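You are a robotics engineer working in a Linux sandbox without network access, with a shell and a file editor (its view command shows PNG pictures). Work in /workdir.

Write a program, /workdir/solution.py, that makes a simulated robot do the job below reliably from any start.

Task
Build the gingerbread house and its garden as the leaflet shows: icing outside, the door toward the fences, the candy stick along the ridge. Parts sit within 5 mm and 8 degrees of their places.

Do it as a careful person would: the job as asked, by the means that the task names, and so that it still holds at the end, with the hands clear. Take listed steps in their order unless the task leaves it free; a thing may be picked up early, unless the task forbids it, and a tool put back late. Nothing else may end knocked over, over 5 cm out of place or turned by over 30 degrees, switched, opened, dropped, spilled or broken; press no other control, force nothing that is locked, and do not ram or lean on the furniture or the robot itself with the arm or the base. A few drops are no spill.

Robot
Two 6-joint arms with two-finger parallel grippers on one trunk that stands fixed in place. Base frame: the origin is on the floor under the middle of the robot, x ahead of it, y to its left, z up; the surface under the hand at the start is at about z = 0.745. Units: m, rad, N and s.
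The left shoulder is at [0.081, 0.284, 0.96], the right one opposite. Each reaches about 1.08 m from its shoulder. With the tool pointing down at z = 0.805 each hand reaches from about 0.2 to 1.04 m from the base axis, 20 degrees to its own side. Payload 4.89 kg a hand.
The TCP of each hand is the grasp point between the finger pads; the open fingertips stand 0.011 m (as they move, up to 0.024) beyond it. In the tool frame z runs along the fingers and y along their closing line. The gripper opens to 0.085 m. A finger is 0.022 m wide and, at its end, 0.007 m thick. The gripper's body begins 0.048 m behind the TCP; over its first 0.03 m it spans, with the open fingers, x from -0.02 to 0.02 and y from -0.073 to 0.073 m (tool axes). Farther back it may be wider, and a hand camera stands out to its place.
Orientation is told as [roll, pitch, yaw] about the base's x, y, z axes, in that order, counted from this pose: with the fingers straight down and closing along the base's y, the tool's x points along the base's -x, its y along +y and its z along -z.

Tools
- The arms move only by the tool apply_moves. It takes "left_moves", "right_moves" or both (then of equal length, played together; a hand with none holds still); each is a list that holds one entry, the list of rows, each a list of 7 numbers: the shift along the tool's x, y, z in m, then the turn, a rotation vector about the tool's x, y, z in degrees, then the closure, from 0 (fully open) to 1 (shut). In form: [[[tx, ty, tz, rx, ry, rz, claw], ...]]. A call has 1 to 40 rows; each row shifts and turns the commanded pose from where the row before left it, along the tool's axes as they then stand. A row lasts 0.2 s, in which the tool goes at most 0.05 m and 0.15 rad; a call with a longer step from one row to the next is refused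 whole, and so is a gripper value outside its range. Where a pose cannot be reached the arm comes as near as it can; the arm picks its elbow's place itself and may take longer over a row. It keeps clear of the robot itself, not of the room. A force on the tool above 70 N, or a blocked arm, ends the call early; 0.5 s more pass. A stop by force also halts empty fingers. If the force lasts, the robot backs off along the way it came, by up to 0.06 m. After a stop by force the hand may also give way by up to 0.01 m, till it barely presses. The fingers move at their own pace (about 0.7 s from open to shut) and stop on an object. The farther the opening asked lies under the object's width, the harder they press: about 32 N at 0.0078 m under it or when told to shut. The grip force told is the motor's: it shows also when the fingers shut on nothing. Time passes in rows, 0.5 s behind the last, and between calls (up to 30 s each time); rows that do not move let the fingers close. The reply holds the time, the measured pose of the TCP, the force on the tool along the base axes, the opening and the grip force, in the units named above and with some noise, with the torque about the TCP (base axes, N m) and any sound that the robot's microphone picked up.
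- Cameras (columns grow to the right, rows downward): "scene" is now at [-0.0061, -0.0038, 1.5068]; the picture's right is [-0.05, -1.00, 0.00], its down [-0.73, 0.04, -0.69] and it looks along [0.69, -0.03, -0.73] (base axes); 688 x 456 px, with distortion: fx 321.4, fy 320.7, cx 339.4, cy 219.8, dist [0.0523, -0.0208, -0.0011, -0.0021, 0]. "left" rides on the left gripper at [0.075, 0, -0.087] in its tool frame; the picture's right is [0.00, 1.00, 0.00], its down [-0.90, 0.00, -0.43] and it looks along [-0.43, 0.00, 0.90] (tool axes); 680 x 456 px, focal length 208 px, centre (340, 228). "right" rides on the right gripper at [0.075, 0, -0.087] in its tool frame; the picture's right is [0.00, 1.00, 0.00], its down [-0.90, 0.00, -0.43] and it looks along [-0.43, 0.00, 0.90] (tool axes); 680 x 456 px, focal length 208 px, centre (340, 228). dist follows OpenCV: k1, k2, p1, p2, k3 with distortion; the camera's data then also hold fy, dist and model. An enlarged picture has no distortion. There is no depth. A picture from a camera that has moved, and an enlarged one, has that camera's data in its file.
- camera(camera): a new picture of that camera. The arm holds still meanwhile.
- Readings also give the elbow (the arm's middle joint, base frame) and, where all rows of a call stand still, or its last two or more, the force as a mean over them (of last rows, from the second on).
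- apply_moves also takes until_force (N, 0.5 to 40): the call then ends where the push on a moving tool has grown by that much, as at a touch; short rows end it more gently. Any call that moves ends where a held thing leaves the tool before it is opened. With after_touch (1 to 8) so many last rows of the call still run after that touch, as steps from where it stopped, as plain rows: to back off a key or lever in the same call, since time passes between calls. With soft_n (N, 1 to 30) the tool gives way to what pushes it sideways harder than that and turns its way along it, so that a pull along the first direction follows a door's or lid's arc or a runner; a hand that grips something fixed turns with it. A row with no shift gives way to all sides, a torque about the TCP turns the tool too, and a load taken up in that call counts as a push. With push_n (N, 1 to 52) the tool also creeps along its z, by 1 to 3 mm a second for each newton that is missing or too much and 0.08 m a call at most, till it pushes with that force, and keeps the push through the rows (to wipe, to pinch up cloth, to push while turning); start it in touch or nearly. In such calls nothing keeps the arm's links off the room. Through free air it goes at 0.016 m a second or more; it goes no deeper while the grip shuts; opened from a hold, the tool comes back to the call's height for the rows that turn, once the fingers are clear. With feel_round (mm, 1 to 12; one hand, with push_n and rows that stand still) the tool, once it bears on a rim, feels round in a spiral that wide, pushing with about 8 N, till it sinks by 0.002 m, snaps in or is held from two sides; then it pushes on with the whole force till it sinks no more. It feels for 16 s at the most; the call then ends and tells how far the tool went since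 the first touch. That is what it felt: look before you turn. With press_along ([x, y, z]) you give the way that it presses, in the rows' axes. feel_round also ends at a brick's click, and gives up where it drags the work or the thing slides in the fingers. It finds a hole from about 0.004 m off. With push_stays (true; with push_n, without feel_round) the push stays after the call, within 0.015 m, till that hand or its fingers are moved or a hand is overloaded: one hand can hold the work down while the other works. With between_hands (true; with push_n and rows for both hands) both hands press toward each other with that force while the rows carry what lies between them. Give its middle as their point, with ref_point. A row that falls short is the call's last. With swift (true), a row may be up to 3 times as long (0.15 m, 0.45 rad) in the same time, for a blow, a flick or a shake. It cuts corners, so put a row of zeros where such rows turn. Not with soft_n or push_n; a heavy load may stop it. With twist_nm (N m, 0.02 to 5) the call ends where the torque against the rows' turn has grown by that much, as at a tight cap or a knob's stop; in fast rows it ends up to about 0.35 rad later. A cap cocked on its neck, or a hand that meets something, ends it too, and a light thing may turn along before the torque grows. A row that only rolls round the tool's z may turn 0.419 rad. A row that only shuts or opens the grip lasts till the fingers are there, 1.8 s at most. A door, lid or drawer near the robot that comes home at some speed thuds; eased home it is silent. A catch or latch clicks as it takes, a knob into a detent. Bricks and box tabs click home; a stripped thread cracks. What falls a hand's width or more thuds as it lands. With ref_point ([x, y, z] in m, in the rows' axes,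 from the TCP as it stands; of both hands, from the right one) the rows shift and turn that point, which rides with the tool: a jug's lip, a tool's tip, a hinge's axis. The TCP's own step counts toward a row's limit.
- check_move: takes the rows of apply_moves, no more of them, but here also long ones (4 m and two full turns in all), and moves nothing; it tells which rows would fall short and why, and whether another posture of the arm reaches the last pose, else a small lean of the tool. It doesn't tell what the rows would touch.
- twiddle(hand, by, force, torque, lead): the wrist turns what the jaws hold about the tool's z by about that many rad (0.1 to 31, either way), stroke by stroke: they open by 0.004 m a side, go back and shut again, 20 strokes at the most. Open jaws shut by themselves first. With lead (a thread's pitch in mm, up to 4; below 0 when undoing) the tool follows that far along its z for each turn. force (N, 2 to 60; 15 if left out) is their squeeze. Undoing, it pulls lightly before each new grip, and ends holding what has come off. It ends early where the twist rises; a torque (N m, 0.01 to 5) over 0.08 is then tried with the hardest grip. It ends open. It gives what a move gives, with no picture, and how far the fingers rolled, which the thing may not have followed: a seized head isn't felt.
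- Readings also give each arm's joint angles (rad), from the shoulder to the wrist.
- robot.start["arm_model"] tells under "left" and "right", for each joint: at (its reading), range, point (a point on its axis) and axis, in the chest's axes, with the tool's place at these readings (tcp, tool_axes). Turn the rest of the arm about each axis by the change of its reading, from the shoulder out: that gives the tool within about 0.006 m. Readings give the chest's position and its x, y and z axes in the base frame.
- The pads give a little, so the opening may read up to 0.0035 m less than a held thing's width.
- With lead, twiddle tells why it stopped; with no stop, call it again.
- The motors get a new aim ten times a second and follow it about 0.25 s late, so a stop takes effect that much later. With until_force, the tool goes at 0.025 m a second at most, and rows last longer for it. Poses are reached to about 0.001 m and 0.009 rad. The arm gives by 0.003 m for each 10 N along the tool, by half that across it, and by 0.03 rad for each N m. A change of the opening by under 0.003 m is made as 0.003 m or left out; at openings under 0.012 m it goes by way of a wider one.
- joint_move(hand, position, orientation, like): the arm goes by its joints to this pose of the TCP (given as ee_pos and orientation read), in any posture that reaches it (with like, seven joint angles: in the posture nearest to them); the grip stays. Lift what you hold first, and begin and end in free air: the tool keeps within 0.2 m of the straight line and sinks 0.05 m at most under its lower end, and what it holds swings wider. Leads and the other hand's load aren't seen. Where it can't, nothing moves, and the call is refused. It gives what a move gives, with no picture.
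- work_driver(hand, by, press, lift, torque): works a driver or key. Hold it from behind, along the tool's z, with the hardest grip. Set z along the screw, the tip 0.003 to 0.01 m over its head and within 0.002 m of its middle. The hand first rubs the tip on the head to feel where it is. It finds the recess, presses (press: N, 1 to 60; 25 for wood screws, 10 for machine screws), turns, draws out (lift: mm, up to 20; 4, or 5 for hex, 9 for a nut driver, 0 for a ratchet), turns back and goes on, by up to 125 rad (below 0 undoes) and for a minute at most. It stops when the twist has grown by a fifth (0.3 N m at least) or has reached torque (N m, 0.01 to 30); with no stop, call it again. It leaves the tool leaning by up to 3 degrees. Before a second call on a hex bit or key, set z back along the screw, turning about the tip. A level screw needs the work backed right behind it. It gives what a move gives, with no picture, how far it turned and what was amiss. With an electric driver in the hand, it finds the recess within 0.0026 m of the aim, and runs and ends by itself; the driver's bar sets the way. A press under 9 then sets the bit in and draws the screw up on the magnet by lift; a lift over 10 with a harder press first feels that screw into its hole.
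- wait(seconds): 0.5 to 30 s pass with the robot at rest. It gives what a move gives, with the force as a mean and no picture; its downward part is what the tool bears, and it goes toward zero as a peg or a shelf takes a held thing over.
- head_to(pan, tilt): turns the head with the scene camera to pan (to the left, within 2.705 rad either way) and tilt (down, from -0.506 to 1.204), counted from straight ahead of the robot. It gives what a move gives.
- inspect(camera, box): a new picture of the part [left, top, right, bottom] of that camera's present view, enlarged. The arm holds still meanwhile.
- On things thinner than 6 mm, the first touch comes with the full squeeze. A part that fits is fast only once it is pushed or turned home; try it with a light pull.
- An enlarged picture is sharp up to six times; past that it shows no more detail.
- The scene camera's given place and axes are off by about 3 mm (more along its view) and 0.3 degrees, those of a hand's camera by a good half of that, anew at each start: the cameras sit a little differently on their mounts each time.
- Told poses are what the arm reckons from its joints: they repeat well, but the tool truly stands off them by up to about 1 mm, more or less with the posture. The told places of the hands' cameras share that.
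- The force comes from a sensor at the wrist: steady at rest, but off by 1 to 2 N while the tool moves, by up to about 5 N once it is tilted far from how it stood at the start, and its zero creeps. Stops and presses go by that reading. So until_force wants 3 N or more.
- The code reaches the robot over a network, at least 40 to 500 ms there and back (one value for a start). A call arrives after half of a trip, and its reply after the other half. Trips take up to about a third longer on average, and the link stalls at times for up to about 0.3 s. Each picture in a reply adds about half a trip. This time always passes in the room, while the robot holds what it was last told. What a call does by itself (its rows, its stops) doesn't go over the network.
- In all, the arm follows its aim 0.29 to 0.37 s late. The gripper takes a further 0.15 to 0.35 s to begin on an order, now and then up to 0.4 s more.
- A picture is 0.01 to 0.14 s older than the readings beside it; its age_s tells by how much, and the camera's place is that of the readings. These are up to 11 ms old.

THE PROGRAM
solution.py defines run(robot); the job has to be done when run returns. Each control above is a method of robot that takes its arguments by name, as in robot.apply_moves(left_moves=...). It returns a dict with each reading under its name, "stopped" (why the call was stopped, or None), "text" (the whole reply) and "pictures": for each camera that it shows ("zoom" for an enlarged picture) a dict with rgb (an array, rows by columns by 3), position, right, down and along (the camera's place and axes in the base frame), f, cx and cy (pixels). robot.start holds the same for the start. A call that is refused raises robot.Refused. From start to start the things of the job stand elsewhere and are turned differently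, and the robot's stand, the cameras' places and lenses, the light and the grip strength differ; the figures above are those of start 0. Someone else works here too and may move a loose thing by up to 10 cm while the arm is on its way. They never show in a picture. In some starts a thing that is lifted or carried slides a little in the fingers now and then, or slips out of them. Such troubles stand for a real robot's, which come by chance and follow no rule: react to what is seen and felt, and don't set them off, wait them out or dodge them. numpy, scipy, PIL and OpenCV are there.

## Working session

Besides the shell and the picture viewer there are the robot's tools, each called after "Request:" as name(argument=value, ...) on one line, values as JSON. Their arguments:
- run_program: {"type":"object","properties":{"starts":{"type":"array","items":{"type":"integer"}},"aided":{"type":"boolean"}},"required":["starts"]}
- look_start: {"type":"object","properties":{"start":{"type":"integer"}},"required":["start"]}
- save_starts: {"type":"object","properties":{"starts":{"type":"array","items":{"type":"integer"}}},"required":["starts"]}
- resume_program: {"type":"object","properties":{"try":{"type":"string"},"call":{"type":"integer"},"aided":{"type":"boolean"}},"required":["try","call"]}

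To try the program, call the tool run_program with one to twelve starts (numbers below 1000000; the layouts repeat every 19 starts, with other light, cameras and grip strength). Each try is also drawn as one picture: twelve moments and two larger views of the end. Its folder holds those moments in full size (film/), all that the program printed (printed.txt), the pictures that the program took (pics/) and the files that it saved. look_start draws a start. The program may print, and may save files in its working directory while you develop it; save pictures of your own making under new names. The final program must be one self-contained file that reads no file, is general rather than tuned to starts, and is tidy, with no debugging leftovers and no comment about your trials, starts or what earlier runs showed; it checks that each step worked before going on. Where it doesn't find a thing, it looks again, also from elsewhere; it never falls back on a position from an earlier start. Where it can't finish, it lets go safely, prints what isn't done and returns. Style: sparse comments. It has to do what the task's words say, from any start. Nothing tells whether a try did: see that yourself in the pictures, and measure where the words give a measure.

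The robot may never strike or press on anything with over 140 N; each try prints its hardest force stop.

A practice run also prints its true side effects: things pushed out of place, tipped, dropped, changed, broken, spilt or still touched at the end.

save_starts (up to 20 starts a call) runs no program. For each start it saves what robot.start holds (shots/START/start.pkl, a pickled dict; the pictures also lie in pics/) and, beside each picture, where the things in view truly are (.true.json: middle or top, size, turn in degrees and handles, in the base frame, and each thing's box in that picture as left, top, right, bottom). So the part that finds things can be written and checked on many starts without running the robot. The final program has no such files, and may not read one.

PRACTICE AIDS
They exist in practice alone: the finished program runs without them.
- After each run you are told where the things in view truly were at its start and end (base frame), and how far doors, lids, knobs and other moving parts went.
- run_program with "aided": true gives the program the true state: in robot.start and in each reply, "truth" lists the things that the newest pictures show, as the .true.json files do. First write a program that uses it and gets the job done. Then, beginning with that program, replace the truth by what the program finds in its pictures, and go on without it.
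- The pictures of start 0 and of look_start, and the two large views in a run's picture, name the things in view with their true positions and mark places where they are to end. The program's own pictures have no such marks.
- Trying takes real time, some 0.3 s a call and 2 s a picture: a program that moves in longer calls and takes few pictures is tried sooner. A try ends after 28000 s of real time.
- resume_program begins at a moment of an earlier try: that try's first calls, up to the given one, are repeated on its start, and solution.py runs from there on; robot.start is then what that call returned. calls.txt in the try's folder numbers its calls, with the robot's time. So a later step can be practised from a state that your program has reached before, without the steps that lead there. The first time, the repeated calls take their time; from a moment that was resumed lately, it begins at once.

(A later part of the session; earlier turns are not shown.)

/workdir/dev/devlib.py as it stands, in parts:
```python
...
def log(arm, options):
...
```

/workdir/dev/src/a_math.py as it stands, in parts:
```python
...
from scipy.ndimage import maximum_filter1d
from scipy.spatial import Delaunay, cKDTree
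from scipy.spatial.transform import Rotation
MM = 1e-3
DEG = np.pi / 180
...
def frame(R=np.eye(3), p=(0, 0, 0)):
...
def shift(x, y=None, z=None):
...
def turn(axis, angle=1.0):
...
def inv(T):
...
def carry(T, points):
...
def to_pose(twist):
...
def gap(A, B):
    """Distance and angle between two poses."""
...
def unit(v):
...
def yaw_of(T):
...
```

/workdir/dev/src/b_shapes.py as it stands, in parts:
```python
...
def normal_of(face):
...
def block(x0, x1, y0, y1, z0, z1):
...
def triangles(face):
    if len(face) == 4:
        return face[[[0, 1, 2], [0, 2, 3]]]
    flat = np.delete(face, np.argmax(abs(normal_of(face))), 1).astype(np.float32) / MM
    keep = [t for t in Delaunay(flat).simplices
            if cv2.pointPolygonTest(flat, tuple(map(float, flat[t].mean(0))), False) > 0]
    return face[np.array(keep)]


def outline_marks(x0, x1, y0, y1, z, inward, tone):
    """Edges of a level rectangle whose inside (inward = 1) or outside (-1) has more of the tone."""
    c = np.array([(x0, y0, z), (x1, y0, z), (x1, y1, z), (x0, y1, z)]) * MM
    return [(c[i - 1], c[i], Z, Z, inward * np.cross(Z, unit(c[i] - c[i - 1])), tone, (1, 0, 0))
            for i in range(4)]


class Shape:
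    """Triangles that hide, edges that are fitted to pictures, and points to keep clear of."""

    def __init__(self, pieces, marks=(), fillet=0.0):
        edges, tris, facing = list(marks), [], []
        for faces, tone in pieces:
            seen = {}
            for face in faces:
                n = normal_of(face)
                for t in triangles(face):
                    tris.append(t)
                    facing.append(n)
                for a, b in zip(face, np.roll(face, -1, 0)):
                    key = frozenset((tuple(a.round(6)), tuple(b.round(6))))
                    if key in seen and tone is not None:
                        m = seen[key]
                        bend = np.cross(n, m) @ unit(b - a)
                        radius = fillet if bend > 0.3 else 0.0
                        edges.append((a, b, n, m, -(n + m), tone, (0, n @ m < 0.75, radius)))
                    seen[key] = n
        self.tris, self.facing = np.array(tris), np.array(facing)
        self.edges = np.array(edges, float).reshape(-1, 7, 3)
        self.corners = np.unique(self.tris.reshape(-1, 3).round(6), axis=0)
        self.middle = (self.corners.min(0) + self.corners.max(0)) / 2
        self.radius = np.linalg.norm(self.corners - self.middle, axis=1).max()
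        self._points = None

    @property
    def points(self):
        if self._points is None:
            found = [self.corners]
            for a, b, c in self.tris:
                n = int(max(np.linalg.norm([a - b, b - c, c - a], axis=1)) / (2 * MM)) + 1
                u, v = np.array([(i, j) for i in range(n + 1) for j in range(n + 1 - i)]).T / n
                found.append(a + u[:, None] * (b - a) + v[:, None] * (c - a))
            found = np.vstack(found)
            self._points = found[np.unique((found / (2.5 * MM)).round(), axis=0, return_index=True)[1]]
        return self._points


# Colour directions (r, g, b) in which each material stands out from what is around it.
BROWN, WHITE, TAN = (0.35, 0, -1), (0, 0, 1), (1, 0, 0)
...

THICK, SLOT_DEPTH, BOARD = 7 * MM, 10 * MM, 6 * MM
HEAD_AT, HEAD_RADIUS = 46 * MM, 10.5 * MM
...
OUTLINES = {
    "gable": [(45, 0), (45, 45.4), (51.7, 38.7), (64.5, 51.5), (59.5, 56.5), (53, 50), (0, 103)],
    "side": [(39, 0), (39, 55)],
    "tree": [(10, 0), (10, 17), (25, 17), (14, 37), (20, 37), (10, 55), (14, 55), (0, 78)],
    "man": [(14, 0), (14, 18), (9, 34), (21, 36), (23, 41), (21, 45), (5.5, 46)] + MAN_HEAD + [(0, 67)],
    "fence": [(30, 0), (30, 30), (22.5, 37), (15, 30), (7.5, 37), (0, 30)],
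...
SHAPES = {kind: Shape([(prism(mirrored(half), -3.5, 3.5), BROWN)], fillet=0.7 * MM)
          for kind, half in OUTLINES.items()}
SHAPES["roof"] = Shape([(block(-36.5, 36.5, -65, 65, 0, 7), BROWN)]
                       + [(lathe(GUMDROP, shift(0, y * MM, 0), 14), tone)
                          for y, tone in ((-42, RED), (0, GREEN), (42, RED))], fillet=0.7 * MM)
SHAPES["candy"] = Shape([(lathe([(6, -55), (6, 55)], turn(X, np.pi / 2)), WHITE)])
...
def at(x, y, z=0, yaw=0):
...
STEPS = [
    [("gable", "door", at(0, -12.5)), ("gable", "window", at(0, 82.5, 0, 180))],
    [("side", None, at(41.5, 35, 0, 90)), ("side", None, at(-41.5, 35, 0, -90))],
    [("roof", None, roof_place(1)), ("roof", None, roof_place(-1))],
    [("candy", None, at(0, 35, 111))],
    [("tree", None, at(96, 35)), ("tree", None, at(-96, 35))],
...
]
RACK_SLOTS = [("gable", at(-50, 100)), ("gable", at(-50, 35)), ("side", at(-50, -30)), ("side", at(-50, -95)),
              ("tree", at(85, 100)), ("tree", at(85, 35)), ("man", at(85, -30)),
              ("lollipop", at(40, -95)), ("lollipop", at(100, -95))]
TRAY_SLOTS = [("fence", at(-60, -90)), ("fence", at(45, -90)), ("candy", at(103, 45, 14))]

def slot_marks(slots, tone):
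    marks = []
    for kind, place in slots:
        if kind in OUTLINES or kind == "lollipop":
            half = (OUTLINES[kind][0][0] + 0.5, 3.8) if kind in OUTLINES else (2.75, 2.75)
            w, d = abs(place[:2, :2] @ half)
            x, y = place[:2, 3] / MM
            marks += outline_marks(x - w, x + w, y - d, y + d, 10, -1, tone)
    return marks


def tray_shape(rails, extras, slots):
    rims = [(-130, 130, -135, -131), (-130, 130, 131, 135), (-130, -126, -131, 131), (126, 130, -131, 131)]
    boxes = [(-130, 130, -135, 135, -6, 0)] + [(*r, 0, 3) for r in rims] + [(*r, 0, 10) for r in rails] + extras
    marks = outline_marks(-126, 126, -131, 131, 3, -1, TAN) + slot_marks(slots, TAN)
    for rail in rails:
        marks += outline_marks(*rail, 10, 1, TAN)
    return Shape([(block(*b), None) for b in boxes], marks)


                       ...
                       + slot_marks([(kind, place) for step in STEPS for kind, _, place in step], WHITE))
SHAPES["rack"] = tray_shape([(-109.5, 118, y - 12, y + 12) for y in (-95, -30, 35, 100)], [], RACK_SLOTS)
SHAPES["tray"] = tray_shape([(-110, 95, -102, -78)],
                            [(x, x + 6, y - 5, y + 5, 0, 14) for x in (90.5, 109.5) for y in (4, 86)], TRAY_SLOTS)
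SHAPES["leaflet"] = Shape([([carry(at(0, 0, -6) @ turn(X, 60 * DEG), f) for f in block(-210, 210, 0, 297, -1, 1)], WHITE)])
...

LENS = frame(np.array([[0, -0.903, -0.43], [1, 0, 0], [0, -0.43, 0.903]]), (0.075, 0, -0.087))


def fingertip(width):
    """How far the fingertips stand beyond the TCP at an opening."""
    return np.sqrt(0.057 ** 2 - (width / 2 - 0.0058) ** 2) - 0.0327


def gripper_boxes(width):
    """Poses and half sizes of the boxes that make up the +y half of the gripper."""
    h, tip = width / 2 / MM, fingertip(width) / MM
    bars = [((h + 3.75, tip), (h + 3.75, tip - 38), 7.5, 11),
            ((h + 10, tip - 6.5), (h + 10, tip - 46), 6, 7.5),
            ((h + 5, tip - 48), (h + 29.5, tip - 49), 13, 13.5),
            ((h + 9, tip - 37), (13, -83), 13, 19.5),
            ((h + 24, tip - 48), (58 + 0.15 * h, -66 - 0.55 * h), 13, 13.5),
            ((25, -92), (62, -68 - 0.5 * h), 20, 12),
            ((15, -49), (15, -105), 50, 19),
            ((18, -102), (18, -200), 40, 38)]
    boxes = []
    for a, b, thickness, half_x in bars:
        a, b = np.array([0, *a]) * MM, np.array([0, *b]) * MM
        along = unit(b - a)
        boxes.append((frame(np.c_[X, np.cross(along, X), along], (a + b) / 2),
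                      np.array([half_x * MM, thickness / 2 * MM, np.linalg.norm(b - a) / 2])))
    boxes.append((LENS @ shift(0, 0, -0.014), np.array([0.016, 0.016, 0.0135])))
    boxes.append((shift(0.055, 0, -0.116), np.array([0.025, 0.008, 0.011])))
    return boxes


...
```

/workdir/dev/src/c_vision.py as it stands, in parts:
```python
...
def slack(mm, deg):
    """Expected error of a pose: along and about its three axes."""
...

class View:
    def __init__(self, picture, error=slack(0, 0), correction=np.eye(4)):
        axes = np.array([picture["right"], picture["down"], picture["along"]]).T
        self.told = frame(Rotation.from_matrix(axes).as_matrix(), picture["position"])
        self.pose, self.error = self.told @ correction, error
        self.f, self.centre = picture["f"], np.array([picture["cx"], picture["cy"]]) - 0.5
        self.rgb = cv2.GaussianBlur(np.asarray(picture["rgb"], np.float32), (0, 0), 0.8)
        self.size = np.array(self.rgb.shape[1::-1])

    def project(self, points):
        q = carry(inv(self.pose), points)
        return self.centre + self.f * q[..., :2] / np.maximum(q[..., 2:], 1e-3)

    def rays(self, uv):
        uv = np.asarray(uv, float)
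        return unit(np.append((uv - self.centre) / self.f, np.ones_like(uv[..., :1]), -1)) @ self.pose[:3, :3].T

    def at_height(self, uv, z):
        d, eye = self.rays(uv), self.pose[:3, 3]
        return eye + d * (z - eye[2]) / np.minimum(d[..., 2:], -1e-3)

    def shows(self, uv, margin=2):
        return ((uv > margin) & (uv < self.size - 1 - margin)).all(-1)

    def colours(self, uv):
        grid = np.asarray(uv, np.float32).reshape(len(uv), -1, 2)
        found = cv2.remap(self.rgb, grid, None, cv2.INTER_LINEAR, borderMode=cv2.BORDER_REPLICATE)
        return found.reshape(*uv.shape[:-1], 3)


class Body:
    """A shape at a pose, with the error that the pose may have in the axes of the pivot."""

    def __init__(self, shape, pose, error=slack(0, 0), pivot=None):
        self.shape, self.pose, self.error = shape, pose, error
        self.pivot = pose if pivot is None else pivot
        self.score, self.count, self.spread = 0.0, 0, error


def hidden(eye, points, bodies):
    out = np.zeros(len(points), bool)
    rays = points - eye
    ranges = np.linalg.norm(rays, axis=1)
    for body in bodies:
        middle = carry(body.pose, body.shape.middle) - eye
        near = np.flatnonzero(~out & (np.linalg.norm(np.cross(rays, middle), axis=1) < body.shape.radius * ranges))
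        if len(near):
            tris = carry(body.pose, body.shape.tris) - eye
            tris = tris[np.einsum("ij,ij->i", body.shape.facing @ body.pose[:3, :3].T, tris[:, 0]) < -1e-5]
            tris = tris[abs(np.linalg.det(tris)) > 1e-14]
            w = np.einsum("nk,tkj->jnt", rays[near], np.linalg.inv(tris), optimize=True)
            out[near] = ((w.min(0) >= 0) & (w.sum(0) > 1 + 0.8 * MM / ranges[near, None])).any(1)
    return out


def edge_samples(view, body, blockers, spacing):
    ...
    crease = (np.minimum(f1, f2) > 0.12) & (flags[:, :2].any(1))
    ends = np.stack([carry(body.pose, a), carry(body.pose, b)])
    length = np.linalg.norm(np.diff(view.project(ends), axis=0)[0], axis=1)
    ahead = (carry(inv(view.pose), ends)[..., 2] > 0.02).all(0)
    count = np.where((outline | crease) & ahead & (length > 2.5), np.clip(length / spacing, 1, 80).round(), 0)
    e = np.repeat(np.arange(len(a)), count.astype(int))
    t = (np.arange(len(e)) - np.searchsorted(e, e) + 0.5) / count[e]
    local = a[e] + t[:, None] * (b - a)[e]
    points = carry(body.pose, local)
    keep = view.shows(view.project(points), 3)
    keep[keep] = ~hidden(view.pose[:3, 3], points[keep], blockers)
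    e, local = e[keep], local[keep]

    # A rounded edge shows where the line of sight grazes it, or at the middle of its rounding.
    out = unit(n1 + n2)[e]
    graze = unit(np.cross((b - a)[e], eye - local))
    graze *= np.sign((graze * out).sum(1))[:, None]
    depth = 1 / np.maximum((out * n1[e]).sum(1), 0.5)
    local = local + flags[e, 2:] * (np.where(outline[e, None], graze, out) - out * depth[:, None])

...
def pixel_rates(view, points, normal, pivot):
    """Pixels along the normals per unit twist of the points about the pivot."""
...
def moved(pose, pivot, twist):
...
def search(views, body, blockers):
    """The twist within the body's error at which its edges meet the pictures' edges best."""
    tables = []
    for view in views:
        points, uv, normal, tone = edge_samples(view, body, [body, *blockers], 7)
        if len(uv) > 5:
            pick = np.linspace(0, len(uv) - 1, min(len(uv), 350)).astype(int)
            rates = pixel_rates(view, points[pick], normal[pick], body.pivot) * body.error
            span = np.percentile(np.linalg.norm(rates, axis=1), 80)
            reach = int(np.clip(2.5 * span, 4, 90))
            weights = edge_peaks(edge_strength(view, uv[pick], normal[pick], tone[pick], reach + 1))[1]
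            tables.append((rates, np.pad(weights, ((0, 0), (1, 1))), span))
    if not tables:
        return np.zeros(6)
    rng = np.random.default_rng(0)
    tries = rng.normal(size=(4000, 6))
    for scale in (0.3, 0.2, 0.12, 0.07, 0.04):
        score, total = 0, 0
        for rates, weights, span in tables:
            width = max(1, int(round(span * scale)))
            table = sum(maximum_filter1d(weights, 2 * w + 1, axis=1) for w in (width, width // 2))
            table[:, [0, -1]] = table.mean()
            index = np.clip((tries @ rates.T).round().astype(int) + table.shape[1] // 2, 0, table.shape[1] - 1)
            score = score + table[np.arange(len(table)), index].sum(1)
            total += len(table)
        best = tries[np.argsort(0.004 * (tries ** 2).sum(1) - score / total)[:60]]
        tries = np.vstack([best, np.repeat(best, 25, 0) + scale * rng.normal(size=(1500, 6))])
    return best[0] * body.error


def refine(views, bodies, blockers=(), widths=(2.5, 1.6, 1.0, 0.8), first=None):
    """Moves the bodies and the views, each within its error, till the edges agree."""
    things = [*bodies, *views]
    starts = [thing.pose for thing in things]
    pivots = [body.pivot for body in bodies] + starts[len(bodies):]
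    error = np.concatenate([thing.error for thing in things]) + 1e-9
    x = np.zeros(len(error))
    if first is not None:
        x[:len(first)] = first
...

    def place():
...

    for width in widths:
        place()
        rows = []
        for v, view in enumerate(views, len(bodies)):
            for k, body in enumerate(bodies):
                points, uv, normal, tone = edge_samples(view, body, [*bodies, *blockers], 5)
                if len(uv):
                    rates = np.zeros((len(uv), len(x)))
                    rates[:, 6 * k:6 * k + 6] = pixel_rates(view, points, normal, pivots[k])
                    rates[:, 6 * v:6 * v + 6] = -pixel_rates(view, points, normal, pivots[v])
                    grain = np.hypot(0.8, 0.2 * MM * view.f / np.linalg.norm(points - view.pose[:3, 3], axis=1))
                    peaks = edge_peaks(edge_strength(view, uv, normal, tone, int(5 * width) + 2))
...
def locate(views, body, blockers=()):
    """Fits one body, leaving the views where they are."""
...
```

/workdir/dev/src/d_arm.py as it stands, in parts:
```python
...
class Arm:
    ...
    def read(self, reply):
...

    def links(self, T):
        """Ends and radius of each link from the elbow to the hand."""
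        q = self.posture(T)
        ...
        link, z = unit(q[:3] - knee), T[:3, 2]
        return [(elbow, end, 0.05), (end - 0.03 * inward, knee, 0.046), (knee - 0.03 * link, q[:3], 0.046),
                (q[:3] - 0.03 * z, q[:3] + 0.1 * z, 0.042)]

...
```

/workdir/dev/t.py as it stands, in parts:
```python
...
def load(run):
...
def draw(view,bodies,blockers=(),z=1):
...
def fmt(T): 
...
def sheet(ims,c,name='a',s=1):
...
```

View /workdir/v/a.png

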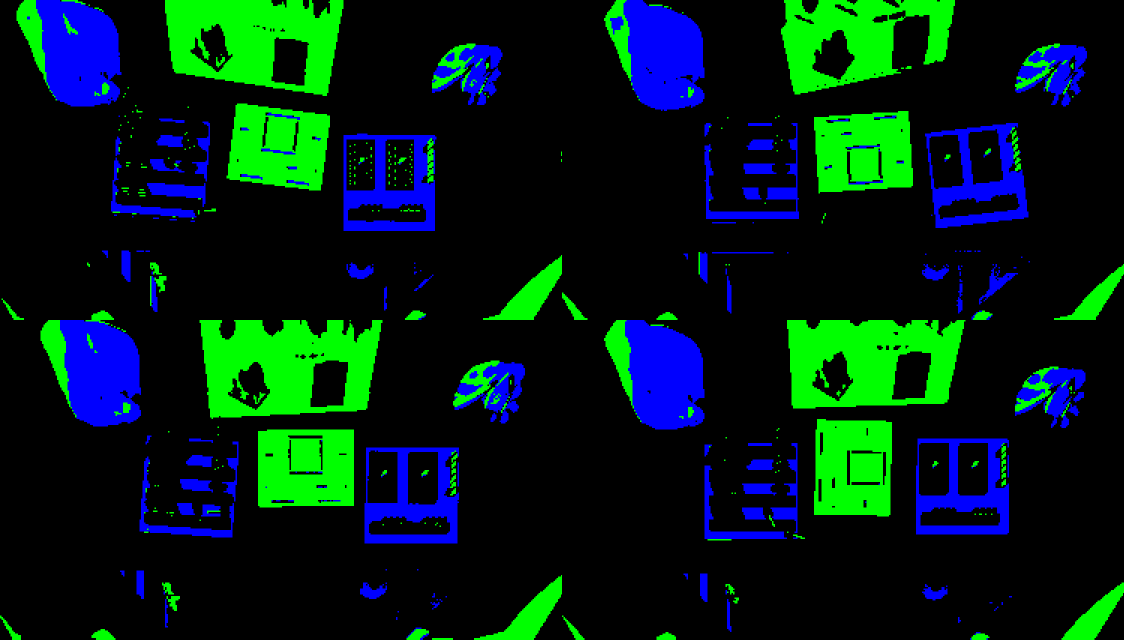

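```bash
cd /workdir; cat > dev/t5.py <<'E'
exec(open('/workdir/dev/t.py').read())
B=pickle.load(open('/workdir/dev/boards.pkl','rb'))
def col(vs,T,pts):
    P=carry(T,np.array(pts,float)*MM); out=[]
    for v in vs:
        uv=v.project(P); ok=v.shows(uv)
        if ok.any(): out.append(v.colours(uv[ok]))
    return np.median(np.vstack(out),0) if out else np.full(3,np.nan)
rng=np.random.default_rng(0)
for s in range(12):
    o=load(f'010_start{s}'); vs=[View(o[k]) for k in ('t0','t1','t2')]
    b,t=B[s]['base'],B[s]['tray']
    W=col(vs,b,[(x,y,10) for x in (-70,0,70) for y in (-30,10,60)])
    f=lambda c:'%4.2f %4.2f %4.2f|'%(np.log(c[0]/W[0]*W[1]/c[1]),np.log(c[1]/W[1]*W[2]/c[2]),c[1]/W[1])
    tab=col(vs,np.eye(4),[(480,y,745) for y in range(-500,500,20)])
    print(s,W.round(),'tab',f(tab),'blue',f(col(vs,t,[(x,-50,0) for x in range(-100,100,10)])),'rail',f(col(vs,t,[(x,-95,10) for x in (-105,-15,-5,5,85)])),
      'roof',f(col(vs,t,[(27+x,45+y,7) for x in (-3,0,3) for y in (-58,-25,-20,62)])),'red',f(col(vs,t,[(27,3,16)])),'green',f(col(vs,t,[(27,45,16)])))
E
python3 dev/t5.py
python3 - <<'E'
import cv2,numpy as np
ims=[cv2.resize(cv2.imread(f'/workdir/shots/{s}/pics/000_{h}.png'),None,fx=0.33,fy=0.33,interpolation=cv2.INTER_AREA) for s in range(9) for h in ('left','right')]
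cv2.imwrite('/workdir/v/a.png',np.vstack([np.hstack(ims[k:k+6]) for k in (0,6,12)]))
E
```

```text
0 [220. 218. 219.] tab 0.39 0.51 0.09| blue -0.11 -0.11 0.50| rail 0.21 0.34 0.60| roof 0.44 0.49 0.49| red 1.22 -0.03 0.28| green -0.61 0.54 0.78|
1 [223. 219. 218.] tab 0.27 0.32 0.62| blue -0.10 -0.10 0.51| rail 0.20 0.35 0.61| roof 0.45 0.49 0.49| red 1.16 -0.02 0.30| green -0.62 0.57 0.79|
2 [206. 207. 213.] tab 0.27 0.31 0.62| blue -0.11 -0.11 0.51| rail 0.21 0.34 0.59| roof 0.51 0.46 0.49| red 1.24 -0.05 0.28| green -0.61 0.52 0.81|
3 [177. 178. 186.] tab 0.41 0.33 0.10| blue -0.13 -0.11 0.51| rail 0.21 0.34 0.60| roof 0.44 0.46 0.49| red 1.31 -0.08 0.26| green -0.61 0.52 0.82|
4 [213. 215. 220.] tab 0.27 0.33 0.60| blue -0.12 -0.11 0.51| rail 0.20 0.35 0.62| roof 0.44 0.46 0.51| red 1.29 -0.05 0.26| green -0.61 0.53 0.79|
5 [206. 208. 211.] tab 0.26 0.29 0.63| blue -0.11 -0.10 0.52| rail 0.20 0.33 0.64| roof 0.44 0.42 0.50| red 1.07 -0.03 0.35| green -0.77 0.64 0.75|
6 [199. 201. 204.] tab 0.26 0.34 0.63| blue -0.11 -0.10 0.50| rail 0.21 0.34 0.60| roof 0.40 0.50 0.52| red 1.24 -0.03 0.27| green -0.64 0.57 0.77|
7 [176. 183. 187.] tab 0.32 0.54 0.13| blue -0.12 -0.12 0.50| rail 0.20 0.34 0.60| roof 0.49 0.49 0.47| red 1.42 -0.09 0.23| green -0.68 0.54 0.77|
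8 [211. 218. 224.] tab 0.26 0.32 0.62| blue -0.12 -0.11 0.51| rail 0.19 0.31 0.62| roof 0.45 0.47 0.50| red 1.11 -0.04 0.32| green -0.59 0.51 0.82|
9 [215. 214. 218.] tab 0.36 0.39 0.12| blue -0.11 -0.11 0.51| rail 0.21 0.34 0.61| roof 0.43 0.45 0.51| red 1.22 -0.06 0.29| green -0.62 0.54 0.79|
10 [220. 221. 225.] tab 0.27 0.30 0.62| blue -0.10 -0.10 0.51| rail 0.21 0.31 0.61| roof 0.43 0.48 0.51| red 1.19 -0.04 0.29| green -0.58 0.53 0.79|
11 [210. 213. 219.] tab 0.25 0.31 0.63| blue -0.12 -0.11 0.51| rail 0.20 0.34 0.61| roof 0.47 0.49 0.49| red 1.34 -0.05 0.24| green -0.59 0.50 0.79|
```

View /workdir/v/a.png

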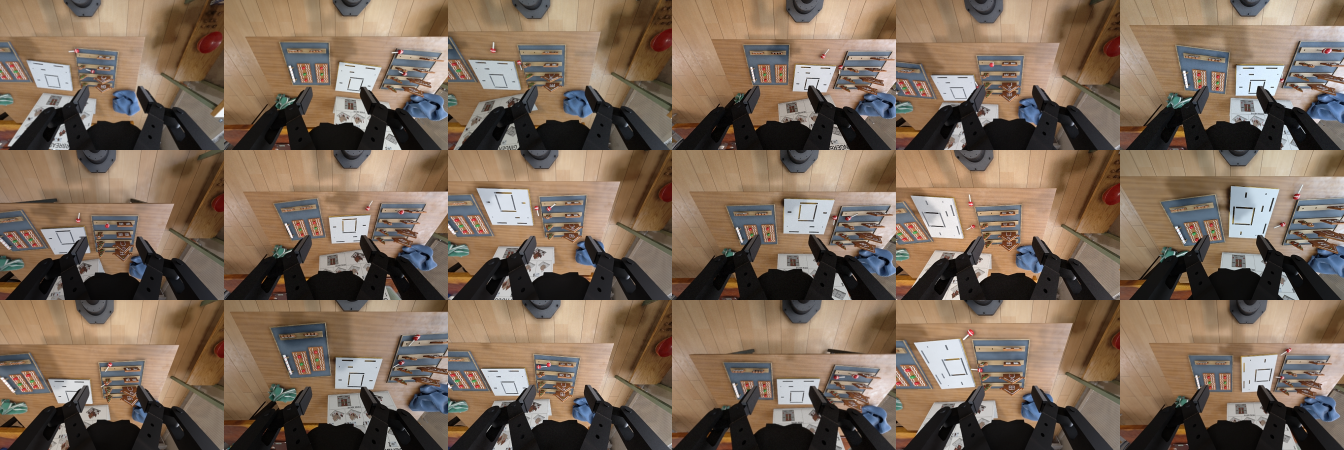

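```bash
cd /workdir; python3 - <<'E'
f='dev/src/b_shapes.py'; s=open(f).read()
old=s[s.index("class Shape:"):s.index("# Colour directions")]
new='''class Shape:
    """Triangles that hide, edges that are fitted to pictures, and points on the surface."""

    def __init__(self, pieces, marks=(), fillet=0.0):
        edges, tris = list(marks), []
        for faces, colour in pieces:
            seen = {}
            for face in faces:
                n = normal_of(face)
                tris += [(t, n, colour or "") for t in triangles(face)]
                for a, b in zip(face, np.roll(face, -1, 0)):
                    key = frozenset((tuple(a.round(6)), tuple(b.round(6))))
                    if key in seen and colour:
                        m = seen[key]
                        radius = fillet if np.cross(n, m) @ unit(b - a) > 0.3 else 0.0
                        edges.append((a, b, n, m, -(n + m), TONES[colour], (0, n @ m < 0.75, radius)))
                    seen[key] = n
        self.tris, self.facing, self.colours = (np.array(column) for column in zip(*tris))
        self.edges = np.array(edges, float).reshape(-1, 7, 3)
        self.corners = np.unique(self.tris.reshape(-1, 3).round(6), axis=0)
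        self.middle = (self.corners.min(0) + self.corners.max(0)) / 2
        self.half = self.corners.max(0) - self.middle
        self.radius = np.linalg.norm(self.corners - self.middle, axis=1).max()

    @cached_property
    def surface(self):
        """Points about 2.5 mm apart, and the triangle of each."""
        found = []
        for a, b, c in self.tris:
            n = int(max(np.linalg.norm([a - b, b - c, c - a], axis=1)) / (2 * MM)) + 1
            u, v = np.array(np.triu_indices(n + 1))[:, :, None] / n
            found.append(a + u * (b - a) + (1 - v) * (c - a))
        owner = np.repeat(np.arange(len(found)), [len(points) for points in found])
        found = np.vstack(found)
        keep = np.unique((found / (2.5 * MM)).round() @ (1, 1e3, 1e6), return_index=True)[1]
        return found[keep], owner[keep]


'''
s=s.replace(old,new)
old=s[s.index("# Colour directions"):s.index("THICK, SLOT_DEPTH")]
s=s.replace(old,'''# Directions in (r, g, b) in which each colour stands out from what is around it.
TONES = {"brown": (0.35, 0, -1), "white": (0, 0, 1), "tan": (1, 0, 0), "red": (0.6, -1, 0), "green": (-1, 1, -0.3)}

TABLE, FLOOR = 0.745, 0.751
''')
for a in ('BROWN','WHITE','TAN','RED','GREEN'):
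    import re
    s=re.sub(r'\b'+a+r'\b','"'+a.lower()+'"',s)
s=s.replace('unit(c[i] - c[i - 1])), tone, (1, 0, 0))','unit(c[i] - c[i - 1])), TONES[colour], (1, 0, 0))').replace('z, inward, tone):','z, inward, colour):').replace('has more of the tone','has the colour')
s=s.replace('def slot_marks(slots, tone)','def slot_marks(slots, colour)').replace('10, -1, tone)','10, -1, colour)').replace('14), tone)','14), colour)').replace('for y, tone in','for y, colour in')
old=s[s.index("LENS = frame"):s.index("def fingertip")]
s=s.replace(old,'')
old=s[s.index("def gripper_boxes"):]
s=s.replace(old,'''@lru_cache
def gripper_boxes(width):
    """Poses and half sizes of the boxes that make up the gripper, its camera last."""
    h, tip = width / 2 / MM, fingertip(width) / MM
    bars = [((h + 3.75, tip), (h + 3.75, tip - 38), 7.5, 11),
            ((h + 10, tip - 6.5), (h + 10, tip - 46), 6, 7.5),
            ((h + 5, tip - 48), (h + 29.5, tip - 49), 13, 13.5),
            ((h + 9, tip - 37), (13, -83), 13, 19.5),
            ((h + 24, tip - 48), (58 + 0.15 * h, -66 - 0.55 * h), 13, 13.5),
            ((25, -92), (62, -68 - 0.5 * h), 20, 12),
            ((15, -49), (15, -105), 50, 19),
            ((18, -102), (18, -200), 40, 38)]
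    boxes = []
    for a, b, thickness, half_x in bars:
        a, b = np.array([0, *a]) * MM, np.array([0, *b]) * MM
        along = unit(b - a)
        place = frame(np.c_[X, np.cross(along, X), along], (a + b) / 2)
        half = np.array([half_x * MM, thickness / 2 * MM, np.linalg.norm(b - a) / 2])
        boxes += [(place, half), (turn(Z, np.pi) @ place, half)]
    return boxes + [(shift(0.055, 0, -0.116), np.array([0.025, 0.008, 0.011])),
                    (shift(0.081, 0, -0.0996) @ turn(Y, -25.5 * DEG), np.array([0.016, 0.016, 0.0135]))]


@lru_cache
def gripper_shape(width, with_camera):
    boxes = gripper_boxes(width)[:None if with_camera else -2]
    return Shape([([carry(place, face) for face in block(*np.outer(half / MM, (-1, 1)).ravel())], None)
                  for place, half in boxes])
''')
s=s.replace('''SHAPES["rack"] = tray_shape([(-109.5, 118, y - 12, y + 12) for y in (-95, -30, 35, 100)], [], RACK_SLOTS)
SHAPES["tray"] = tray_shape([(-110, 95, -102, -78)],
                            [(x, x + 6, y - 5, y + 5, 0, 14) for x in (90.5, 109.5) for y in (4, 86)], TRAY_SLOTS)''',
'''SHAPES["rack"] = tray_shape("rack", [])
SHAPES["tray"] = tray_shape("tray", [(x, x + 6, y - 5, y + 5, 0, 14) for x in (90.5, 109.5) for y in (4, 86)])''')
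old=s[s.index("RACK_SLOTS = "):s.index("def slot_marks")]
s=s.replace(old,'''SLOTS = {
    "base": [(kind, place) for step in STEPS for kind, _, place in step],
    "rack": [("gable", at(-50, 100)), ("gable", at(-50, 35)), ("side", at(-50, -30)), ("side", at(-50, -95)),
             ("tree", at(85, 100)), ("tree", at(85, 35)), ("man", at(85, -30)),
             ("lollipop", at(40, -95)), ("lollipop", at(100, -95))],
    "tray": [("fence", at(-60, -90)), ("fence", at(45, -90)), ("candy", at(103, 45, 14))],
}
RAILS = {"rack": [(-109.5, 118, y - 12, y + 12) for y in (-95, -30, 35, 100)], "tray": [(-110, 95, -102, -78)]}


''')
s=s.replace('def tray_shape(rails, extras, slots):\n','def tray_shape(name, extras):\n    rails, slots = RAILS[name], SLOTS[name]\n')
s=s.replace('slot_marks([(kind, place) for step in STEPS for kind, _, place in step], "white")','slot_marks(SLOTS["base"], "white")')
open(f,'w').write(s)

f='dev/src/a_math.py'; s=open(f).read()
s=s.replace("import cv2\n","from functools import cached_property, lru_cache\n\nimport cv2\n").replace("Delaunay, cKDTree","Delaunay")
open(f,'w').write(s)

f='dev/src/c_vision.py'; s=open(f).read()
old=s[s.index("class View:"):s.index("    def project")]
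s=s.replace(old,'''class View:
    """One picture, with the parts of the robot that stood in its way."""

    def __init__(self, picture, camera):
        axes = np.array([picture["right"], picture["down"], picture["along"]]).T
        self.told = frame(Rotation.from_matrix(axes).as_matrix(), picture["position"])
        self.camera, self.pose, self.error = camera, self.told @ camera.pose, slack(0.25, 0.04)
        self.f, self.centre = picture["f"], np.array([picture["cx"], picture["cy"]]) - 0.5
        self.rgb = cv2.GaussianBlur(np.asarray(picture["rgb"], np.float32) / camera.cast, (0, 0), 0.8)
        self.size = np.array(self.rgb.shape[1::-1])
        self.hands, self.balls = [], np.zeros((0, 4))

''')
s=s.replace('''        return found.reshape(*uv.shape[:-1], 3)

''','''        return found.reshape(*uv.shape[:-1], 3)

    def sees(self, points, blockers):
        eye = self.pose[:3, 3]
        seen = self.shows(self.project(points), 3) & ((points - eye) @ self.pose[:3, 2] > 0.02)
        off_line = np.cross(unit(points - eye)[:, None], self.balls[:, :3] - eye)
        seen &= (np.linalg.norm(off_line, axis=2) > self.balls[:, 3]).all(1)
        seen[seen] = ~hidden(eye, points[seen], [*blockers, *self.hands])
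        return seen


def has_colour(rgb, colour):
    r, g, b = np.moveaxis(np.log(rgb + 4), -1, 0)
    rg, gb = r - g, g - b
    if colour == "red":
        return (rg > 0.62) & (gb < 0.28)
    if colour == "green":
        return (rg < -0.22) & (gb > 0.18)
    if colour == "brown":
        return (rg > 0.33) & (rg < 0.9) & (gb > 0.3) & (rg + gb > 0.76)
    if colour == "blue":
        return (rg + gb < 0) & (rg > -0.3)
    return (abs(rg) < 0.17) & (abs(gb) < 0.19) & (g > np.log(70))

''')
s=s.replace('''    points = carry(body.pose, local)
    keep = view.shows(view.project(points), 3)
    keep[keep] = ~hidden(view.pose[:3, 3], points[keep], blockers)
''','''    keep = view.sees(carry(body.pose, local), blockers)
''')
s=s.replace('''        self.pivot = pose if pivot is None else pivot
''','''        self.pivot = np.eye(4) if pivot is None else pivot
''')
s=s.replace('''    """A shape at a pose, with the error that the pose may have in the axes of the pivot."""''','''    """A shape at a pose, with the error that the pose may have about a pivot in its own frame."""''')
s=s.replace('''        self.score, self.count, self.spread = 0.0, 0, error
''','''        self.score, self.count, self.spread = 0.0, 0, error

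    @property
    def middle(self):
        return carry(self.pose, self.shape.middle)

    @property
    def corners(self):
        return carry(self.pose, self.shape.corners)
''')
s=s.replace("middle = carry(body.pose, body.shape.middle) - eye","middle = body.middle - eye")
s=s.replace("normal[pick], body.pivot) * body.error","normal[pick], body.pose @ body.pivot) * body.error")
old=s[s.index("def refine("):s.index("    for width in widths:")]
s=s.replace(old,'''def refine(views, bodies, blockers=(), cameras=(), first=(), widths=(2.5, 1.6, 1.0, 0.8)):
    """Moves the bodies, the views and the cameras' mounts, each within its error, till the edges agree."""
    things = [*bodies, *cameras, *views]
    span = {thing: slice(6 * k, 6 * k + 6) for k, thing in enumerate(things)}
    starts = {thing: thing.pose for thing in things}
    pivots = {**starts, **{body: body.pose @ body.pivot for body in bodies}}
    error = np.concatenate([thing.error for thing in things]) + 1e-9
    x = np.r_[first, np.zeros(len(error) - len(first))]
    info = np.diag(error ** -2)

    def place():
        for thing in things:
            thing.pose = moved(starts[thing], pivots[thing], x[span[thing]])
        for view in views:
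            if view.camera in cameras:
                view.pose = view.pose @ to_pose(x[span[view.camera]])

''')
s=s.replace('''        for v, view in enumerate(views, len(bodies)):''','''        for view in views:''')
s=s.replace('''                    rates[:, 6 * k:6 * k + 6] = pixel_rates(view, points, normal, pivots[k])
                    rates[:, 6 * v:6 * v + 6] = -pixel_rates(view, points, normal, pivots[v])
''','''                    rates[:, span[body]] = pixel_rates(view, points, normal, pivots[body])
                    rates[:, span[view]] = -pixel_rates(view, points, normal, pivots[view])
                    if view.camera in cameras:
                        rates[:, span[view.camera]] = rates[:, span[view]]
''')
s=s.replace('''    for k, body in enumerate(bodies):
        body.spread = spread[6 * k:6 * k + 6]''','''    for body in bodies:
        body.spread = spread[span[body]]''')
s+='''

def colour_match(views, body, blockers=()):
    """The share of the body's visible surface that has its colour, averaged over its colours."""
    local, owner = body.shape.surface
    pick = np.random.default_rng(0).permutation(len(local))[:900]
    points, owner = carry(body.pose, local[pick]), owner[pick]
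    facing, colours = body.shape.facing[owner] @ body.pose[:3, :3].T, body.shape.colours[owner]
    hits = {}
    for view in views:
        seen = (facing * unit(view.pose[:3, 3] - points)).sum(1) > 0.25
        seen[seen] = view.sees(points[seen], [body, *blockers])
        for colour in set(colours[seen]):
            rgb = view.colours(view.project(points[seen & (colours == colour)]))
            hits.setdefault(colour, []).extend(has_colour(rgb, colour))
    shares = [np.mean(found) for found in hits.values() if len(found) > 3]
    return np.mean(shares) if shares else 0.0


class Camera:
    """Its pose is the correction from where the camera is told to be to where it is."""

    def __init__(self, robot, name, picture, arms):
        self.robot, self.name, self.arms = robot, name, arms
        self.arm = next((arm for arm in arms if arm.name == name), None)
        self.pose, self.cast = np.eye(4), np.ones(3, np.float32)
        self.error = slack((2, 2, 2.5), 0.2) if self.arm else slack((3, 3, 5), 0.3)
        self.whole = View(picture, self)
        self.mount = inv(self.arm.pose) @ self.whole.told if self.arm else None

    def look(self, points):
        """An enlarged picture that takes in the points."""
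        if self.arm:
            self.whole.pose = self.arm.pose @ self.mount
        size = self.whole.size
        uv = np.clip(self.whole.project(points), 0, size)
        half = np.clip(max(np.ptp(uv, axis=0) / size) * 0.53, 1 / 12, 0.5) * size
        centre = np.clip((uv.min(0) + uv.max(0)) / 2, half, size - half)
        box = [int(round(side)) for side in (*(centre - half), *(centre + half))]
        picture = self.robot.inspect(camera=self.name, box=box)["pictures"]["zoom"]
        view = View(picture, self)
        view.hands = [Body(gripper_shape(round(arm.width / 0.004) * 0.004, arm is not self.arm), arm.pose)
                      for arm in self.arms]
        view.balls = np.vstack([view.balls] + [arm.balls(arm.pose) for arm in self.arms if not self.arm])
        keep(view, picture)  # DEV
        return view
'''
open(f,'w').write(s)

f='dev/src/d_arm.py'; s=open(f).read()
s=s.replace('''    def links(self, T):
        """Ends and radius of each link from the elbow to the hand."""''','''    def balls(self, T):
        """Centres and radii of balls that fill the arm from its elbow to its hand."""''')
s=s.replace('''        return [(elbow, end, 0.05), (end - 0.03 * inward, knee, 0.046), (knee - 0.03 * link, q[:3], 0.046),
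                (q[:3] - 0.03 * z, q[:3] + 0.1 * z, 0.042)]''','''        links = [(elbow, end, 14), (end - 0.03 * inward, knee, 6), (knee - 0.03 * link, q[:3], 5),
                 (q[:3] - 0.03 * z, q[:3] + 0.08 * z, 5)]
        centres = np.vstack([np.linspace(a, b, count) for a, b, count in links])
        return np.c_[centres, np.full(len(centres), 0.05)]''')
open(f,'w').write(s)
E
cat > dev/src/e_world.py <<'E'


# ---------------------------------------------------------------- what stands where

CELL = 4 * MM
GRID = np.stack(np.meshgrid(np.arange(0.3, 1.15, CELL), np.arange(-0.8, 0.7, CELL)), -1)
COUNTS = {kind: sum(kind == other for other, _ in SLOTS["base"]) for kind, _ in SLOTS["base"]}
SPOT_OF = {"lollipop": ("red", 90, 700), "roof": ("green", 70, 600), "candy": ("white", 40, 2500)}


def plan_view(views, z):
    points = np.dstack([GRID, np.full(GRID.shape[:2], z)])
    rgb = np.zeros(points.shape, np.float32)
    for view in views:
        uv = view.project(points)
        rgb[view.shows(uv)] = view.colours(uv)[view.shows(uv)]
    return rgb


def matches(layer, patches, yaws, count):
    """The best places of a pattern of rectangles (x0, x1, y0, y1, weight) in a plan view."""
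    half = int(max(np.hypot(max(-x0, x1), max(-y0, y1)) for x0, x1, y0, y1, _ in patches) * MM / CELL)
    padded = np.pad(layer.astype(np.float32), half)
    cells = np.stack(np.meshgrid(*[np.arange(-half, half + 1) * CELL / MM] * 2), -1)
    scores = []
    for yaw in yaws:
        x, y = np.moveaxis(cells @ turn(Z, yaw * DEG)[:2, :2], -1, 0)
        pattern = np.zeros(x.shape, np.float32)
        for x0, x1, y0, y1, weight in patches:
            pattern[(x > x0) & (x < x1) & (y > y0) & (y < y1)] = weight
        scores.append(cv2.matchTemplate(padded, pattern / pattern[pattern > 0].sum(), cv2.TM_CCORR))
    best, which, found = np.max(scores, 0), np.argmax(scores, 0), []
    for _ in range(count):
        k = np.unravel_index(best.argmax(), best.shape)
        found.append(shift(*GRID[k], FLOOR) @ turn(Z, yaws[which[k]] * DEG))
        best[np.linalg.norm(GRID - GRID[k], axis=2) < 0.2] = -np.inf
    return found


def around(centre, radius, low, high):
    return np.array([(centre[0] + x, centre[1] + y, z) for x in (-radius, radius) for y in (-radius, radius)
                     for z in (low, high)])


def level(T):
    return shift(*T[:2, 3], FLOOR) @ turn(Z, yaw_of(T))


class Part(Body):
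    def __init__(self, kind, pose, board=None):
        super().__init__(SHAPES[kind], pose)
        self.kind, self.board, self.mark, self.goal, self.match = kind, board, None, None, 0.0

    def expect(self, mm, deg):
        """Sets the error of the pose about the part's middle; round parts have none about their axis."""
        self.error = slack(mm, deg) * {"lollipop": (1, 1, 1, 1, 1, 0), "candy": (1, 1, 1, 1, 0, 1)}.get(self.kind, 1)
        self.pivot = shift(0, 0, HEAD_AT) if self.kind == "lollipop" else shift(self.shape.middle)
        return self

    def expect_slot(self):
        self.expect((0.5, 0.35, 0.2), (1.2, 0.3, 0.5) if self.kind in OUTLINES else (2, 2, 1))
        self.pivot = np.eye(4)
        if self.kind == "candy":
            self.expect((0.7, 3, 0.7), 0.7)
        return self

    def judge(self, views, blockers):
        self.match = colour_match(views, self, blockers)
        return self.score + self.match

    @property
    def seen(self):
        return self.score > 0.5 and self.match > 0.35 and self.score + self.match > 1.05


class World:
    def __init__(self, scene):
        self.scene, self.boards, self.leaflet, self.parts = scene, {}, None, []

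    def others(self, part=None):
        return [body for body in (*self.parts, *self.boards.values()) if body is not part]

    def move_board(self, board, before):
        for part in self.parts:
            if part.board is board:
                part.pose = board.pose @ inv(before) @ part.pose

    def overview(self):
        corners = [around((0.72, -0.03), 0.3, TABLE, 1.0) + (0, y, 0) for y in (-0.35, 0.35)]
        tiles = [around((0.68, y), 0.22, TABLE, TABLE + 0.08) for y in (0.34, -0.04, -0.42)]
        return [self.scene.look(points) for points in (np.vstack(corners), *tiles)]

    def find_boards(self, views):
        rgb = plan_view(views, FLOOR + 0.004)
        bright = rgb[..., 1] > 0.75 * np.percentile(rgb[..., 1], 98.5)
        white, blue = has_colour(rgb, "white"), has_colour(rgb, "blue") & ~bright
        rim = [(-145, 145, -150, 150, -1.5), (-127, 127, -132, 132, 1)]
        guesses = {"base": matches(white & bright, [(-145, 145, -120, 120, -1.5), (-127, 127, -102, 102, 1)],
                                   np.arange(0, 180, 3), 2)}
        for name, rails in RAILS.items():
            guesses[name] = matches(blue, rim + [(*rail, -1) for rail in rails], np.arange(0, 360, 3), 3)
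        for name, places in guesses.items():
            fits = [Body(SHAPES[name], T @ at(0, 0, 0, yaw), slack((6, 6, 3), (0, 0, 1.5)))
                    for T in places for yaw in (0, 180)]
            for fit in fits:
                standing = [Body(SHAPES[kind], fit.pose @ place) for kind, place in SLOTS[name]
                            if kind in OUTLINES and name != "base" and not self.parts]
                if name in self.boards:
                    standing += [Body(part.shape, fit.pose @ inv(self.boards[name].pose) @ part.pose)
                                 for part in self.parts if part.board is self.boards[name]]
                locate(views[1:], fit, standing)
            best = max(fits, key=lambda fit: fit.score * min(fit.count / 200, 1))
            note('board', name, fmt(best.pose), np.array([f.score for f in fits]))  # DEV
            if best.score > 0.5:
                board = self.boards.setdefault(name, best)
                before, board.pose = board.pose, best.pose
                self.move_board(board, before)
        place, = matches(white, [(-240, 240, -25, 50, -1), (-215, 215, 0, 50, 1)], np.arange(-135, -44, 3), 1)
        self.leaflet = locate(views[:1], Body(SHAPES["leaflet"], place, slack((10, 8, 0), (0, 0, 2))))
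        note('leaflet', fmt(self.leaflet.pose), self.leaflet.score)  # DEV

    def spots(self, views, kind):
        """Places of blobs of the kind's colour that no known part accounts for."""
        colour, least, most = SPOT_OF.get(kind, ("brown", 250, 12000))
        found = []
        for view in views:
            mask = has_colour(view.rgb, colour).astype(np.uint8)
            covered = np.zeros_like(mask)
            for body in self.parts + view.hands + [self.boards["base"]] * (colour == "white"):
                tris = carry(body.pose, body.shape.tris)
                tris = tris[(carry(inv(view.pose), tris)[..., 2] > 0.01).all(1)]
                for triangle in view.project(tris).round().astype(np.int32):
                    cv2.fillConvexPoly(covered, triangle, 1)
            per_mm = view.f * MM / np.linalg.norm(view.at_height(view.centre, TABLE) - view.pose[:3, 3])
            brush = np.ones((int(2.5 * per_mm) | 1,) * 2, np.uint8)
            mask = cv2.morphologyEx(mask & ~cv2.dilate(covered, np.ones((5, 5))), cv2.MORPH_OPEN, brush)
            _, labels = cv2.connectedComponents(cv2.dilate(mask, brush, iterations=2 + int(per_mm < 1.2)))
            for label in range(1, labels.max() + 1):
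                pixels = np.argwhere((labels == label) & (mask > 0))[:, ::-1]
                if least < len(pixels) / per_mm ** 2 < most:
                    found.append((len(pixels) / per_mm ** 2, view, pixels.mean(0)))
        return [(view, uv) for _, view, uv in sorted(found, key=lambda spot: -spot[0])]

    def ground(self, point):
        """The height of the table, or of the board's floor, under a point."""
        for name, board in self.boards.items():
            if (abs(carry(inv(board.pose), point)[:2]) < board.shape.half[:2]).all():
                return FLOOR + SLOT_DEPTH * (name == "base")
        return TABLE

    def lying(self, kind, view, uv):
        """Guesses at a loose part whose blob shows at uv."""
        pose, height, yaws = {
            "lollipop": (turn(Y, 87 * DEG) @ shift(0, 0, -HEAD_AT), HEAD_RADIUS, range(0, 360, 20)),
            "roof": (at(0, 0, -16), 16 * MM, range(0, 180, 10)),
            "candy": (np.eye(4), 6 * MM, range(0, 180, 12)),
        }.get(kind, (turn(X, -np.pi / 2) @ shift(-SHAPES[kind].middle), THICK / 2, range(0, 360, 12)))
        point = view.at_height(uv, self.ground(view.at_height(uv, FLOOR + height)) + height)
        if not (0.35 < point[0] < 1.0 and abs(point[1]) < 0.75):
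            return []
        mm, deg = {"lollipop": (2.5, 8), "roof": ((2, 2, 1.5), (2, 2, 4)),
                   "candy": ((3, 14, 2), (3, 0, 5))}.get(kind, ((5, 2, 5), (5, 5, 5)))
        return [Part(kind, shift(point) @ turn(Z, yaw * DEG) @ pose).expect(mm, deg) for yaw in yaws]

    def missing(self, kind):
        return COUNTS[kind] - sum(part.kind == kind for part in self.parts)

    def find_parts(self, views):
        """Adds the parts that the views show and that are not known yet: in slots, then loose ones."""
        for name in ("rack", "tray", "base"):
            board = self.boards.get(name)
            guesses = [Part(kind, board.pose @ place, board).expect_slot() for kind, place in SLOTS[name]
                       if board and self.missing(kind) > 0
                       and all(gap(part.pose, board.pose @ place)[0] > 0.01 for part in self.parts)]
            for part in sorted(guesses, key=lambda part: part.middle[0]):
                if self.missing(part.kind) > 0:
                    locate(views, part, self.others()).judge(views, self.others())
                    note('slot', name, part.kind, round(part.score, 2), round(part.match, 2), part.count)  # DEV
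                    self.parts += [part] * part.seen
        for kind in ("roof", "candy", "lollipop", *OUTLINES):
            for view, uv in self.spots(views, kind)[:12] if self.missing(kind) > 0 else ():
                guesses = self.lying(kind, view, uv)
                if guesses and self.missing(kind) > 0 and not hidden(view.pose[:3, 3], guesses[0].pose[None, :3] @ guesses[0].pivot[:, 3] , self.parts).any():
                    best = max(guesses, key=lambda part: locate([view], part, self.others()).judge([view], self.others()))
                    locate(views, best.expect(1.5, 3), self.others()).judge(views, self.others())
                    note('loose', kind, best.middle / MM, best.pose[:3, 2], round(best.score, 2), round(best.match, 2), best.count)  # DEV
                    self.parts += [best] * best.seen
E
cat > dev/t6.py <<'E'
exec(open('/workdir/dev/t.py').read())
class Cam: pose=np.eye(4); cast=np.ones(3,np.float32); error=slack((3,3,5),0.3)
def note(*a): 
    if V: print(*a)
V=len(sys.argv)>1
ims=[]
for s in ([int(a) for a in sys.argv[1:]] or range(12)):
    t0=time.time()
    cam=Cam(); o=load(f'010_start{s}'); vs=[View(o[k],cam) for k in ('w','t0','t1','t2')]
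    w=World(cam); w.find_boards(vs); t1=time.time()
    M=level(w.boards['base'].pose)@inv(w.boards['base'].pose)
    for v in vs: v.pose=M@v.pose
    for b in w.boards.values(): b.pose=level(M@b.pose); b.error=slack((2,2,0),(0,0,0.5))
    refine(vs[1:],list(w.boards.values()),cameras=[cam])
    w.find_parts(vs[1:])
    print(s,[round(b.score,2) for b in w.boards.values()],{k:w.missing(k) for k in COUNTS if w.missing(k)},' '.join(f'{p.kind[0]}{p.score:.2f}/{p.match:.2f}'.replace('0.','.') for p in w.parts),round(t1-t0,1),round(time.time()-t1,1))
    ims+=[draw(v,w.parts+list(w.boards.values())) for v in vs[1::2]]
    pickle.dump(({k:b.pose for k,b in w.boards.items()},w.leaflet.pose,[(p.kind,p.pose) for p in w.parts]),open(f'/workdir/dev/world{s}.pkl','wb'))
sheet(ims[:4],2)
E
python3 dev/t6.py 0
```

```text
board base [753.82 -45.14 750.04   0.    -0.   -97.45] [0.53 1.   0.81 0.78]
board rack [705.64 269.61 752.77   0.     0.   -94.27] [0.96 0.57 0.33 0.3  0.14 0.17]
board tray [ 665.22 -341.76  751.32    0.     -0.    -90.22] [0.17 0.21 0.96 0.74 0.66 0.65]
leaflet [935.94  30.74 751.     0.    -0.   -98.36] 0.6979166666666666
slot rack lollipop 0.07 0.09 60Traceback (most recent call last):
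  File "/workdir/dev/t6.py", line 15, in <module>
    w.find_parts(vs[1:])
    ~~~~~~~~~~~~^^^^^^^^
  File "/workdir/dev/src/e_world.py", line 179, in find_parts
    self.parts += [part] * part.seen
                  ~~~~~~~^~~~~~~~~~~
TypeError: can't multiply sequence by non-int of type 'numpy.bool'
```

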